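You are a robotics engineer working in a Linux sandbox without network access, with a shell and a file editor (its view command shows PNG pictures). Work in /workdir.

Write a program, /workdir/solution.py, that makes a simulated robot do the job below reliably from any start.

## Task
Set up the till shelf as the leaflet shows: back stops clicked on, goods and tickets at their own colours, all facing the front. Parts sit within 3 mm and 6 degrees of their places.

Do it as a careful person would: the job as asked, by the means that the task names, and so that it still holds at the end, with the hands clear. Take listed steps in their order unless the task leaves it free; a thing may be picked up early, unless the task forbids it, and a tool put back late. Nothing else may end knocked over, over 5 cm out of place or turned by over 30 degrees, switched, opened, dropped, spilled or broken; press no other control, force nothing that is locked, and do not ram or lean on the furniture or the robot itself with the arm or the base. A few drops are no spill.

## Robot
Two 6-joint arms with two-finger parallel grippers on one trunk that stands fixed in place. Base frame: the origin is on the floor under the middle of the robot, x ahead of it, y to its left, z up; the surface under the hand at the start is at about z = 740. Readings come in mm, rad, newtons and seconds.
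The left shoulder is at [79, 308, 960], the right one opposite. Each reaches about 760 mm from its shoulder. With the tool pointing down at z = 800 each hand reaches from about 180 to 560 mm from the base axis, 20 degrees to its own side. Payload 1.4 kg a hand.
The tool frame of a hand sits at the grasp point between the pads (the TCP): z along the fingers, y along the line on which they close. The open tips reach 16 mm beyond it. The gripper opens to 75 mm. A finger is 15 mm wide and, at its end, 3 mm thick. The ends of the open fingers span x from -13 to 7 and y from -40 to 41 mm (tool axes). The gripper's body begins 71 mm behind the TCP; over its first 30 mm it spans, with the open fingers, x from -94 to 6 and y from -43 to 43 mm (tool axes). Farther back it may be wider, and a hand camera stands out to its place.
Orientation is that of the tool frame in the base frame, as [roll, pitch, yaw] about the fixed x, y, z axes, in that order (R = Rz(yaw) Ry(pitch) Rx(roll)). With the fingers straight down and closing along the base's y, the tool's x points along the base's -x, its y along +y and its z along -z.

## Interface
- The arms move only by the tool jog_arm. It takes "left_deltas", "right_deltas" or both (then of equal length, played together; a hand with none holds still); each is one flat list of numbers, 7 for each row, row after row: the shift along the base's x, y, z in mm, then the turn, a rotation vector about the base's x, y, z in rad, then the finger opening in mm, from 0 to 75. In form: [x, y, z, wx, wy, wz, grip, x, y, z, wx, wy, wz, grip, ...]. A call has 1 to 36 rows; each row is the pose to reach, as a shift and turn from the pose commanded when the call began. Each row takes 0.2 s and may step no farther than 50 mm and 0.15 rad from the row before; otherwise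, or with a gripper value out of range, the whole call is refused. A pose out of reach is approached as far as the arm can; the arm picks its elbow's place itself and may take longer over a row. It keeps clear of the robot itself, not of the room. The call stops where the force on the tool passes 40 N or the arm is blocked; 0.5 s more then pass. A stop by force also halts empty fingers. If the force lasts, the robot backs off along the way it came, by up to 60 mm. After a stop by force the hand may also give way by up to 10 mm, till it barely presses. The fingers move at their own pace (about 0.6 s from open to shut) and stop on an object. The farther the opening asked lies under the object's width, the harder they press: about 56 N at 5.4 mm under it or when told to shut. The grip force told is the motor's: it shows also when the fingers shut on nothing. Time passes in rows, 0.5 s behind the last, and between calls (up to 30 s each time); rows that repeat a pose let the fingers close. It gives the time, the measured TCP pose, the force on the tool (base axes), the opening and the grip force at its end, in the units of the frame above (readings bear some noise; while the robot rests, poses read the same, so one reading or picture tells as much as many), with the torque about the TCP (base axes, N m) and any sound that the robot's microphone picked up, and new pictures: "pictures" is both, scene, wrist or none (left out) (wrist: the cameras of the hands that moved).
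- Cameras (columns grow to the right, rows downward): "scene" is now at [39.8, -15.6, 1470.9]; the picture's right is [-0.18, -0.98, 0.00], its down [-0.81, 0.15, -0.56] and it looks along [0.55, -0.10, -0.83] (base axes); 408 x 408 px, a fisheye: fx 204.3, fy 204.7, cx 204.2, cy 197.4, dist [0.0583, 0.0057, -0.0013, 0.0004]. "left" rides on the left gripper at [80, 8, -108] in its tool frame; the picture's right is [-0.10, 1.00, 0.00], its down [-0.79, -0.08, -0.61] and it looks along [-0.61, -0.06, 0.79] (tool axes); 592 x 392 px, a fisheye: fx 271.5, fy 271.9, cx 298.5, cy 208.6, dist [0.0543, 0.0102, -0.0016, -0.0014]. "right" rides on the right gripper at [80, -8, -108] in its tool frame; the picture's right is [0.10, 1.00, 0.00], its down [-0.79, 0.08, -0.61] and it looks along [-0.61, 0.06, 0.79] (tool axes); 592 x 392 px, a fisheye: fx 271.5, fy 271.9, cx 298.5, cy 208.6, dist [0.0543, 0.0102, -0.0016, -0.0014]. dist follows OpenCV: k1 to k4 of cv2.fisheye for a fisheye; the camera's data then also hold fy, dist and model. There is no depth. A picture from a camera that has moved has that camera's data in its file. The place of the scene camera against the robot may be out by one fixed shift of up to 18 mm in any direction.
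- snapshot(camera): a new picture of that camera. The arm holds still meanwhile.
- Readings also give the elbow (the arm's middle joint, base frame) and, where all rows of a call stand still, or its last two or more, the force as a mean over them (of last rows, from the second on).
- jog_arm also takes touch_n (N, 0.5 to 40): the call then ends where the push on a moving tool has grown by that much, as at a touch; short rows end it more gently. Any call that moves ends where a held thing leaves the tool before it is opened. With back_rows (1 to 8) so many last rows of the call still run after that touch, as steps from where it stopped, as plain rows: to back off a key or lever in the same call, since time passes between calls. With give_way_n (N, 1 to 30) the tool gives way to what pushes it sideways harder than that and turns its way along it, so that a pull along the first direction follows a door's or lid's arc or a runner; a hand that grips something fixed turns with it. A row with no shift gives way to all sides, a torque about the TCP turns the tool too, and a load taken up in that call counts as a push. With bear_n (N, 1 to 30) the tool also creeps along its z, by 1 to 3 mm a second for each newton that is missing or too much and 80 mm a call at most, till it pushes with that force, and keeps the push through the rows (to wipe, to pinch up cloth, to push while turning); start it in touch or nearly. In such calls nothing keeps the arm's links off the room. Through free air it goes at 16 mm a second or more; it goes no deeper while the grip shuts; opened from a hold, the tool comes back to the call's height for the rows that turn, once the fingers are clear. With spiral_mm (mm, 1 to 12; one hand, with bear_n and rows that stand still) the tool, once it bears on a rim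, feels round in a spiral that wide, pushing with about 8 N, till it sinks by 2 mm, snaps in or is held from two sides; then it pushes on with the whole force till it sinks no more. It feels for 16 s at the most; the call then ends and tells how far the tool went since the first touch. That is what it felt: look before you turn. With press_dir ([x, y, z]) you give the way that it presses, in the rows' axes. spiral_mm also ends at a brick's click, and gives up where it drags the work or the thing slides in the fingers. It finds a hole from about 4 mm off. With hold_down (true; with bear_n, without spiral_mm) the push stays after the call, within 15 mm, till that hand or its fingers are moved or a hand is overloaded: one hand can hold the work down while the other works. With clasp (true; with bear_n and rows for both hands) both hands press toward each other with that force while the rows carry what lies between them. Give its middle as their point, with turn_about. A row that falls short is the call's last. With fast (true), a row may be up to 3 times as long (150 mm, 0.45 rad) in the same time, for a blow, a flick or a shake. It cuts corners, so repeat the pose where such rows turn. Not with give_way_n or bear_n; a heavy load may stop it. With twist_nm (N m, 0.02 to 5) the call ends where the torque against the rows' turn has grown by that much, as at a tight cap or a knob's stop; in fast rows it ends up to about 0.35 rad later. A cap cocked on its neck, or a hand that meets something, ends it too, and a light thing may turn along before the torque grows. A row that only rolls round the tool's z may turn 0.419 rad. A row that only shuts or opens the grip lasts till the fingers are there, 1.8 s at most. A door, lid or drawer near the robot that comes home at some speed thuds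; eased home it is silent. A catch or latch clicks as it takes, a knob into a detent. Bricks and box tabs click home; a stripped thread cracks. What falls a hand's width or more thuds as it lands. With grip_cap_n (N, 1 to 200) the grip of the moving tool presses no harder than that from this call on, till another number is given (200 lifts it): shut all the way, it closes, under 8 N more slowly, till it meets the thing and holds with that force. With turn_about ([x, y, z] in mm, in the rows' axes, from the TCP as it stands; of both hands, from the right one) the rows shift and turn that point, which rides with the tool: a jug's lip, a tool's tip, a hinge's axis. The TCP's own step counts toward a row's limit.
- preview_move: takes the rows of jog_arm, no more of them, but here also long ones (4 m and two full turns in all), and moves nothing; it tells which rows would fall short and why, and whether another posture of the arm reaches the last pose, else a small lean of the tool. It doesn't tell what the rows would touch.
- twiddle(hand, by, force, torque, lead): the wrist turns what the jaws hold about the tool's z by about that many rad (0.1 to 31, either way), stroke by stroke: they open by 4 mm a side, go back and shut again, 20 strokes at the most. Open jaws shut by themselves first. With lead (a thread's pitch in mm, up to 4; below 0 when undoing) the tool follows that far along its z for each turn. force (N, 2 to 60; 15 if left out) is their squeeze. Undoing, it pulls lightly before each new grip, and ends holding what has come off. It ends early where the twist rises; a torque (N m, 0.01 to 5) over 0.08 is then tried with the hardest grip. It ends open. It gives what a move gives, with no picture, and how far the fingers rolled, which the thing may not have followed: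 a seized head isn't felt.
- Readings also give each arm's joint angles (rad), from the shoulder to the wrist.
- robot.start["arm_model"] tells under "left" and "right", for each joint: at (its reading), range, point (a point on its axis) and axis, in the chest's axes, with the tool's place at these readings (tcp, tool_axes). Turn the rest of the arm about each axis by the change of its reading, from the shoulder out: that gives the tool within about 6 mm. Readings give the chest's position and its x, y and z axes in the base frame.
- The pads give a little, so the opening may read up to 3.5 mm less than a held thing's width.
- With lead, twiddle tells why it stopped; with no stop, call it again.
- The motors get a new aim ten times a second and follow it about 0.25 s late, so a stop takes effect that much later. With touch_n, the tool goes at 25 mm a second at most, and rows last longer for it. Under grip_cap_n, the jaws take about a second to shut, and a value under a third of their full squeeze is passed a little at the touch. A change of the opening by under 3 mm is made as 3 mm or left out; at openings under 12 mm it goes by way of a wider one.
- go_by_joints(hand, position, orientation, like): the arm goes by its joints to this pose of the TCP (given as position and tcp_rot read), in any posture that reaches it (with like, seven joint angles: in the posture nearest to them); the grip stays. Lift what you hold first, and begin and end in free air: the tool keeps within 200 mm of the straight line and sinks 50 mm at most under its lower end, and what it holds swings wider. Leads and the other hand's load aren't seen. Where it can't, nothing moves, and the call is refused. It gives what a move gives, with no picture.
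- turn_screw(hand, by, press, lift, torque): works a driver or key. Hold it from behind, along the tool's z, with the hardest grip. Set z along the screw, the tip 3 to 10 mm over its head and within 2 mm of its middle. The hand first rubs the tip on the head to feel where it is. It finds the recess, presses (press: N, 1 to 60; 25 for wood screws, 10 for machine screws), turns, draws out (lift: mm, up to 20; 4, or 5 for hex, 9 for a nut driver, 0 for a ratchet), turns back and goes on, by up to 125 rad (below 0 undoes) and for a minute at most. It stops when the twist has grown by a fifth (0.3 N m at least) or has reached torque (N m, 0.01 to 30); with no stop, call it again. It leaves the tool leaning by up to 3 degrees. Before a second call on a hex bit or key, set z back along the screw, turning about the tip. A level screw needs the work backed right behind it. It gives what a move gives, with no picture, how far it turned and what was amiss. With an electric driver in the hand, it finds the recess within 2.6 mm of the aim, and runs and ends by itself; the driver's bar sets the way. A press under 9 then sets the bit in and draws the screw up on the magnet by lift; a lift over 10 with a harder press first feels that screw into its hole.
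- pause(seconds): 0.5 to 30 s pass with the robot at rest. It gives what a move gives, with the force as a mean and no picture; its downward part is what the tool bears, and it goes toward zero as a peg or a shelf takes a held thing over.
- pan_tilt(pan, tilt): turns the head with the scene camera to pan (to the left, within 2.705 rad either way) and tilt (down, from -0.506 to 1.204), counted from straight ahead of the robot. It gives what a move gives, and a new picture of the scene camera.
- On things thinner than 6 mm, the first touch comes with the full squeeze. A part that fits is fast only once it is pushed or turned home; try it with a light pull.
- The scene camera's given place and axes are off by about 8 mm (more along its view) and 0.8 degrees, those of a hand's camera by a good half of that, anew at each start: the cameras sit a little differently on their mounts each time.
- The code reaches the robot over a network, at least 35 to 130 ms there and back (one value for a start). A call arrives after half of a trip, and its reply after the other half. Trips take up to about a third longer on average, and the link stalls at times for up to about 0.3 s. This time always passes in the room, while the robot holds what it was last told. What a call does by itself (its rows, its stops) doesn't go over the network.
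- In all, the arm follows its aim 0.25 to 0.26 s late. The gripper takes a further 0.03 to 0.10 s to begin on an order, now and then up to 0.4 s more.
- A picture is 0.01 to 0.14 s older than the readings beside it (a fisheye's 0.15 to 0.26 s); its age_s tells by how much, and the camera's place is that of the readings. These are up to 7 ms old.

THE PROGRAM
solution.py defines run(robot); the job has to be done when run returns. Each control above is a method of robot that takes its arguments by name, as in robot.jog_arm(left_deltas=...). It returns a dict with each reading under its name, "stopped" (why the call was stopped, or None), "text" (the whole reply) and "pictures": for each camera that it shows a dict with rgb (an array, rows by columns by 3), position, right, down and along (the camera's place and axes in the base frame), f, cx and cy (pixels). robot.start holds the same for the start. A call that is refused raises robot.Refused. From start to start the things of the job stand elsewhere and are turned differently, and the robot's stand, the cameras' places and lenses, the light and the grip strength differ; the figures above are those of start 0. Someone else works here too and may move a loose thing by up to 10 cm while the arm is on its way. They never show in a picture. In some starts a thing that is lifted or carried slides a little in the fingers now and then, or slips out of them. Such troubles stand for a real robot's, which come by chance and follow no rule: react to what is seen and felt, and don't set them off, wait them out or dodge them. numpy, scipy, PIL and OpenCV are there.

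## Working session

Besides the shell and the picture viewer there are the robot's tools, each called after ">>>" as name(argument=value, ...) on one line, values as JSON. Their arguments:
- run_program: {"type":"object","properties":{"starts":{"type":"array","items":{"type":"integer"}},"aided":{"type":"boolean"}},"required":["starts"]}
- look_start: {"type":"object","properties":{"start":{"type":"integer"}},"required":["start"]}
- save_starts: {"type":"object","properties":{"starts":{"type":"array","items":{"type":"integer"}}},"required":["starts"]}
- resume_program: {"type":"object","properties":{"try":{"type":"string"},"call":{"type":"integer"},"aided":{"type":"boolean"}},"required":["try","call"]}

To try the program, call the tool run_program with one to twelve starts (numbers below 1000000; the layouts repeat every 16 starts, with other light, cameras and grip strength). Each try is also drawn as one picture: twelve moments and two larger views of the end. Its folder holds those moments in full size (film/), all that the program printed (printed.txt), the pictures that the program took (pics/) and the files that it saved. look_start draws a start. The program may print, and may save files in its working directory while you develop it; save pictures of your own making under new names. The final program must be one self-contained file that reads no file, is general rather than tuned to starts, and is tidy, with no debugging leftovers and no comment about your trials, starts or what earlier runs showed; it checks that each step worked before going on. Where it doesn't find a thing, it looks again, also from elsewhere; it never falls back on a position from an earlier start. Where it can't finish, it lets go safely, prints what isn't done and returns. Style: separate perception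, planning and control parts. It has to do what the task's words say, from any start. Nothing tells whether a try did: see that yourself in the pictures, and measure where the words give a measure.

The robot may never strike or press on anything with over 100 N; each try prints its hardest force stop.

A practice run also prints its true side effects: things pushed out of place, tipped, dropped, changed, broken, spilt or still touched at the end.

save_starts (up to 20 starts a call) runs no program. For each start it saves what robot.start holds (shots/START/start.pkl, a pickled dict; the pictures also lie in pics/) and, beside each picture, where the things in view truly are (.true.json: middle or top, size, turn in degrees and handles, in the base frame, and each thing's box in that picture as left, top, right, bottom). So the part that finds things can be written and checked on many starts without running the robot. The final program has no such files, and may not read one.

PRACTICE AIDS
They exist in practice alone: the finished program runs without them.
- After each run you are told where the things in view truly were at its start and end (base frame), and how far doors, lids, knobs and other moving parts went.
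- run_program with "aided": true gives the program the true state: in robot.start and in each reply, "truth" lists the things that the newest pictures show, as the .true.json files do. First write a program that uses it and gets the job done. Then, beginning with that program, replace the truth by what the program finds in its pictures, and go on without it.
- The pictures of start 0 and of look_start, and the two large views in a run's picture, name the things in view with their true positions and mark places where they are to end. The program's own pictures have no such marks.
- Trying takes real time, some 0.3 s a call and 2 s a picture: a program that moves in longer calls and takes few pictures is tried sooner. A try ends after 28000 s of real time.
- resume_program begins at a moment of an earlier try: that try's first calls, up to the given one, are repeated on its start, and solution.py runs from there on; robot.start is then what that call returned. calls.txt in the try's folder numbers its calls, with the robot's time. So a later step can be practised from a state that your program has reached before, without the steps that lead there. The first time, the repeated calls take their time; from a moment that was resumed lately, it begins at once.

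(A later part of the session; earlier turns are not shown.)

View /workdir/tmp/ends.png

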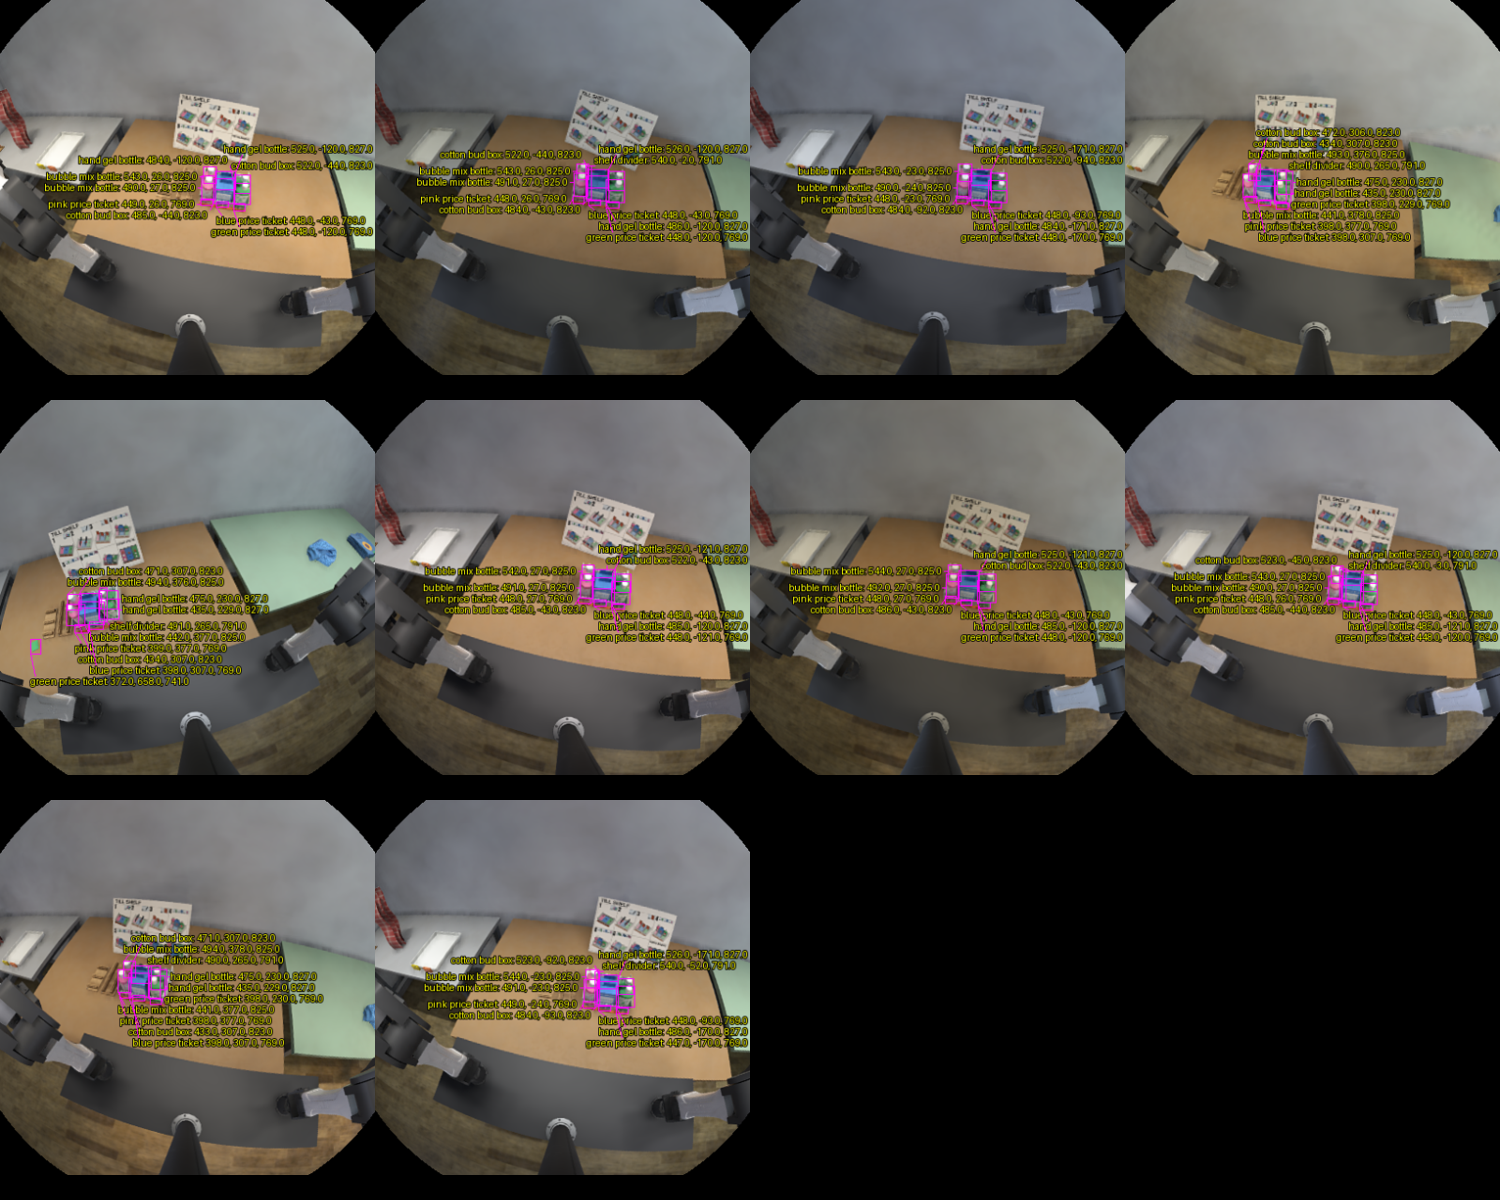

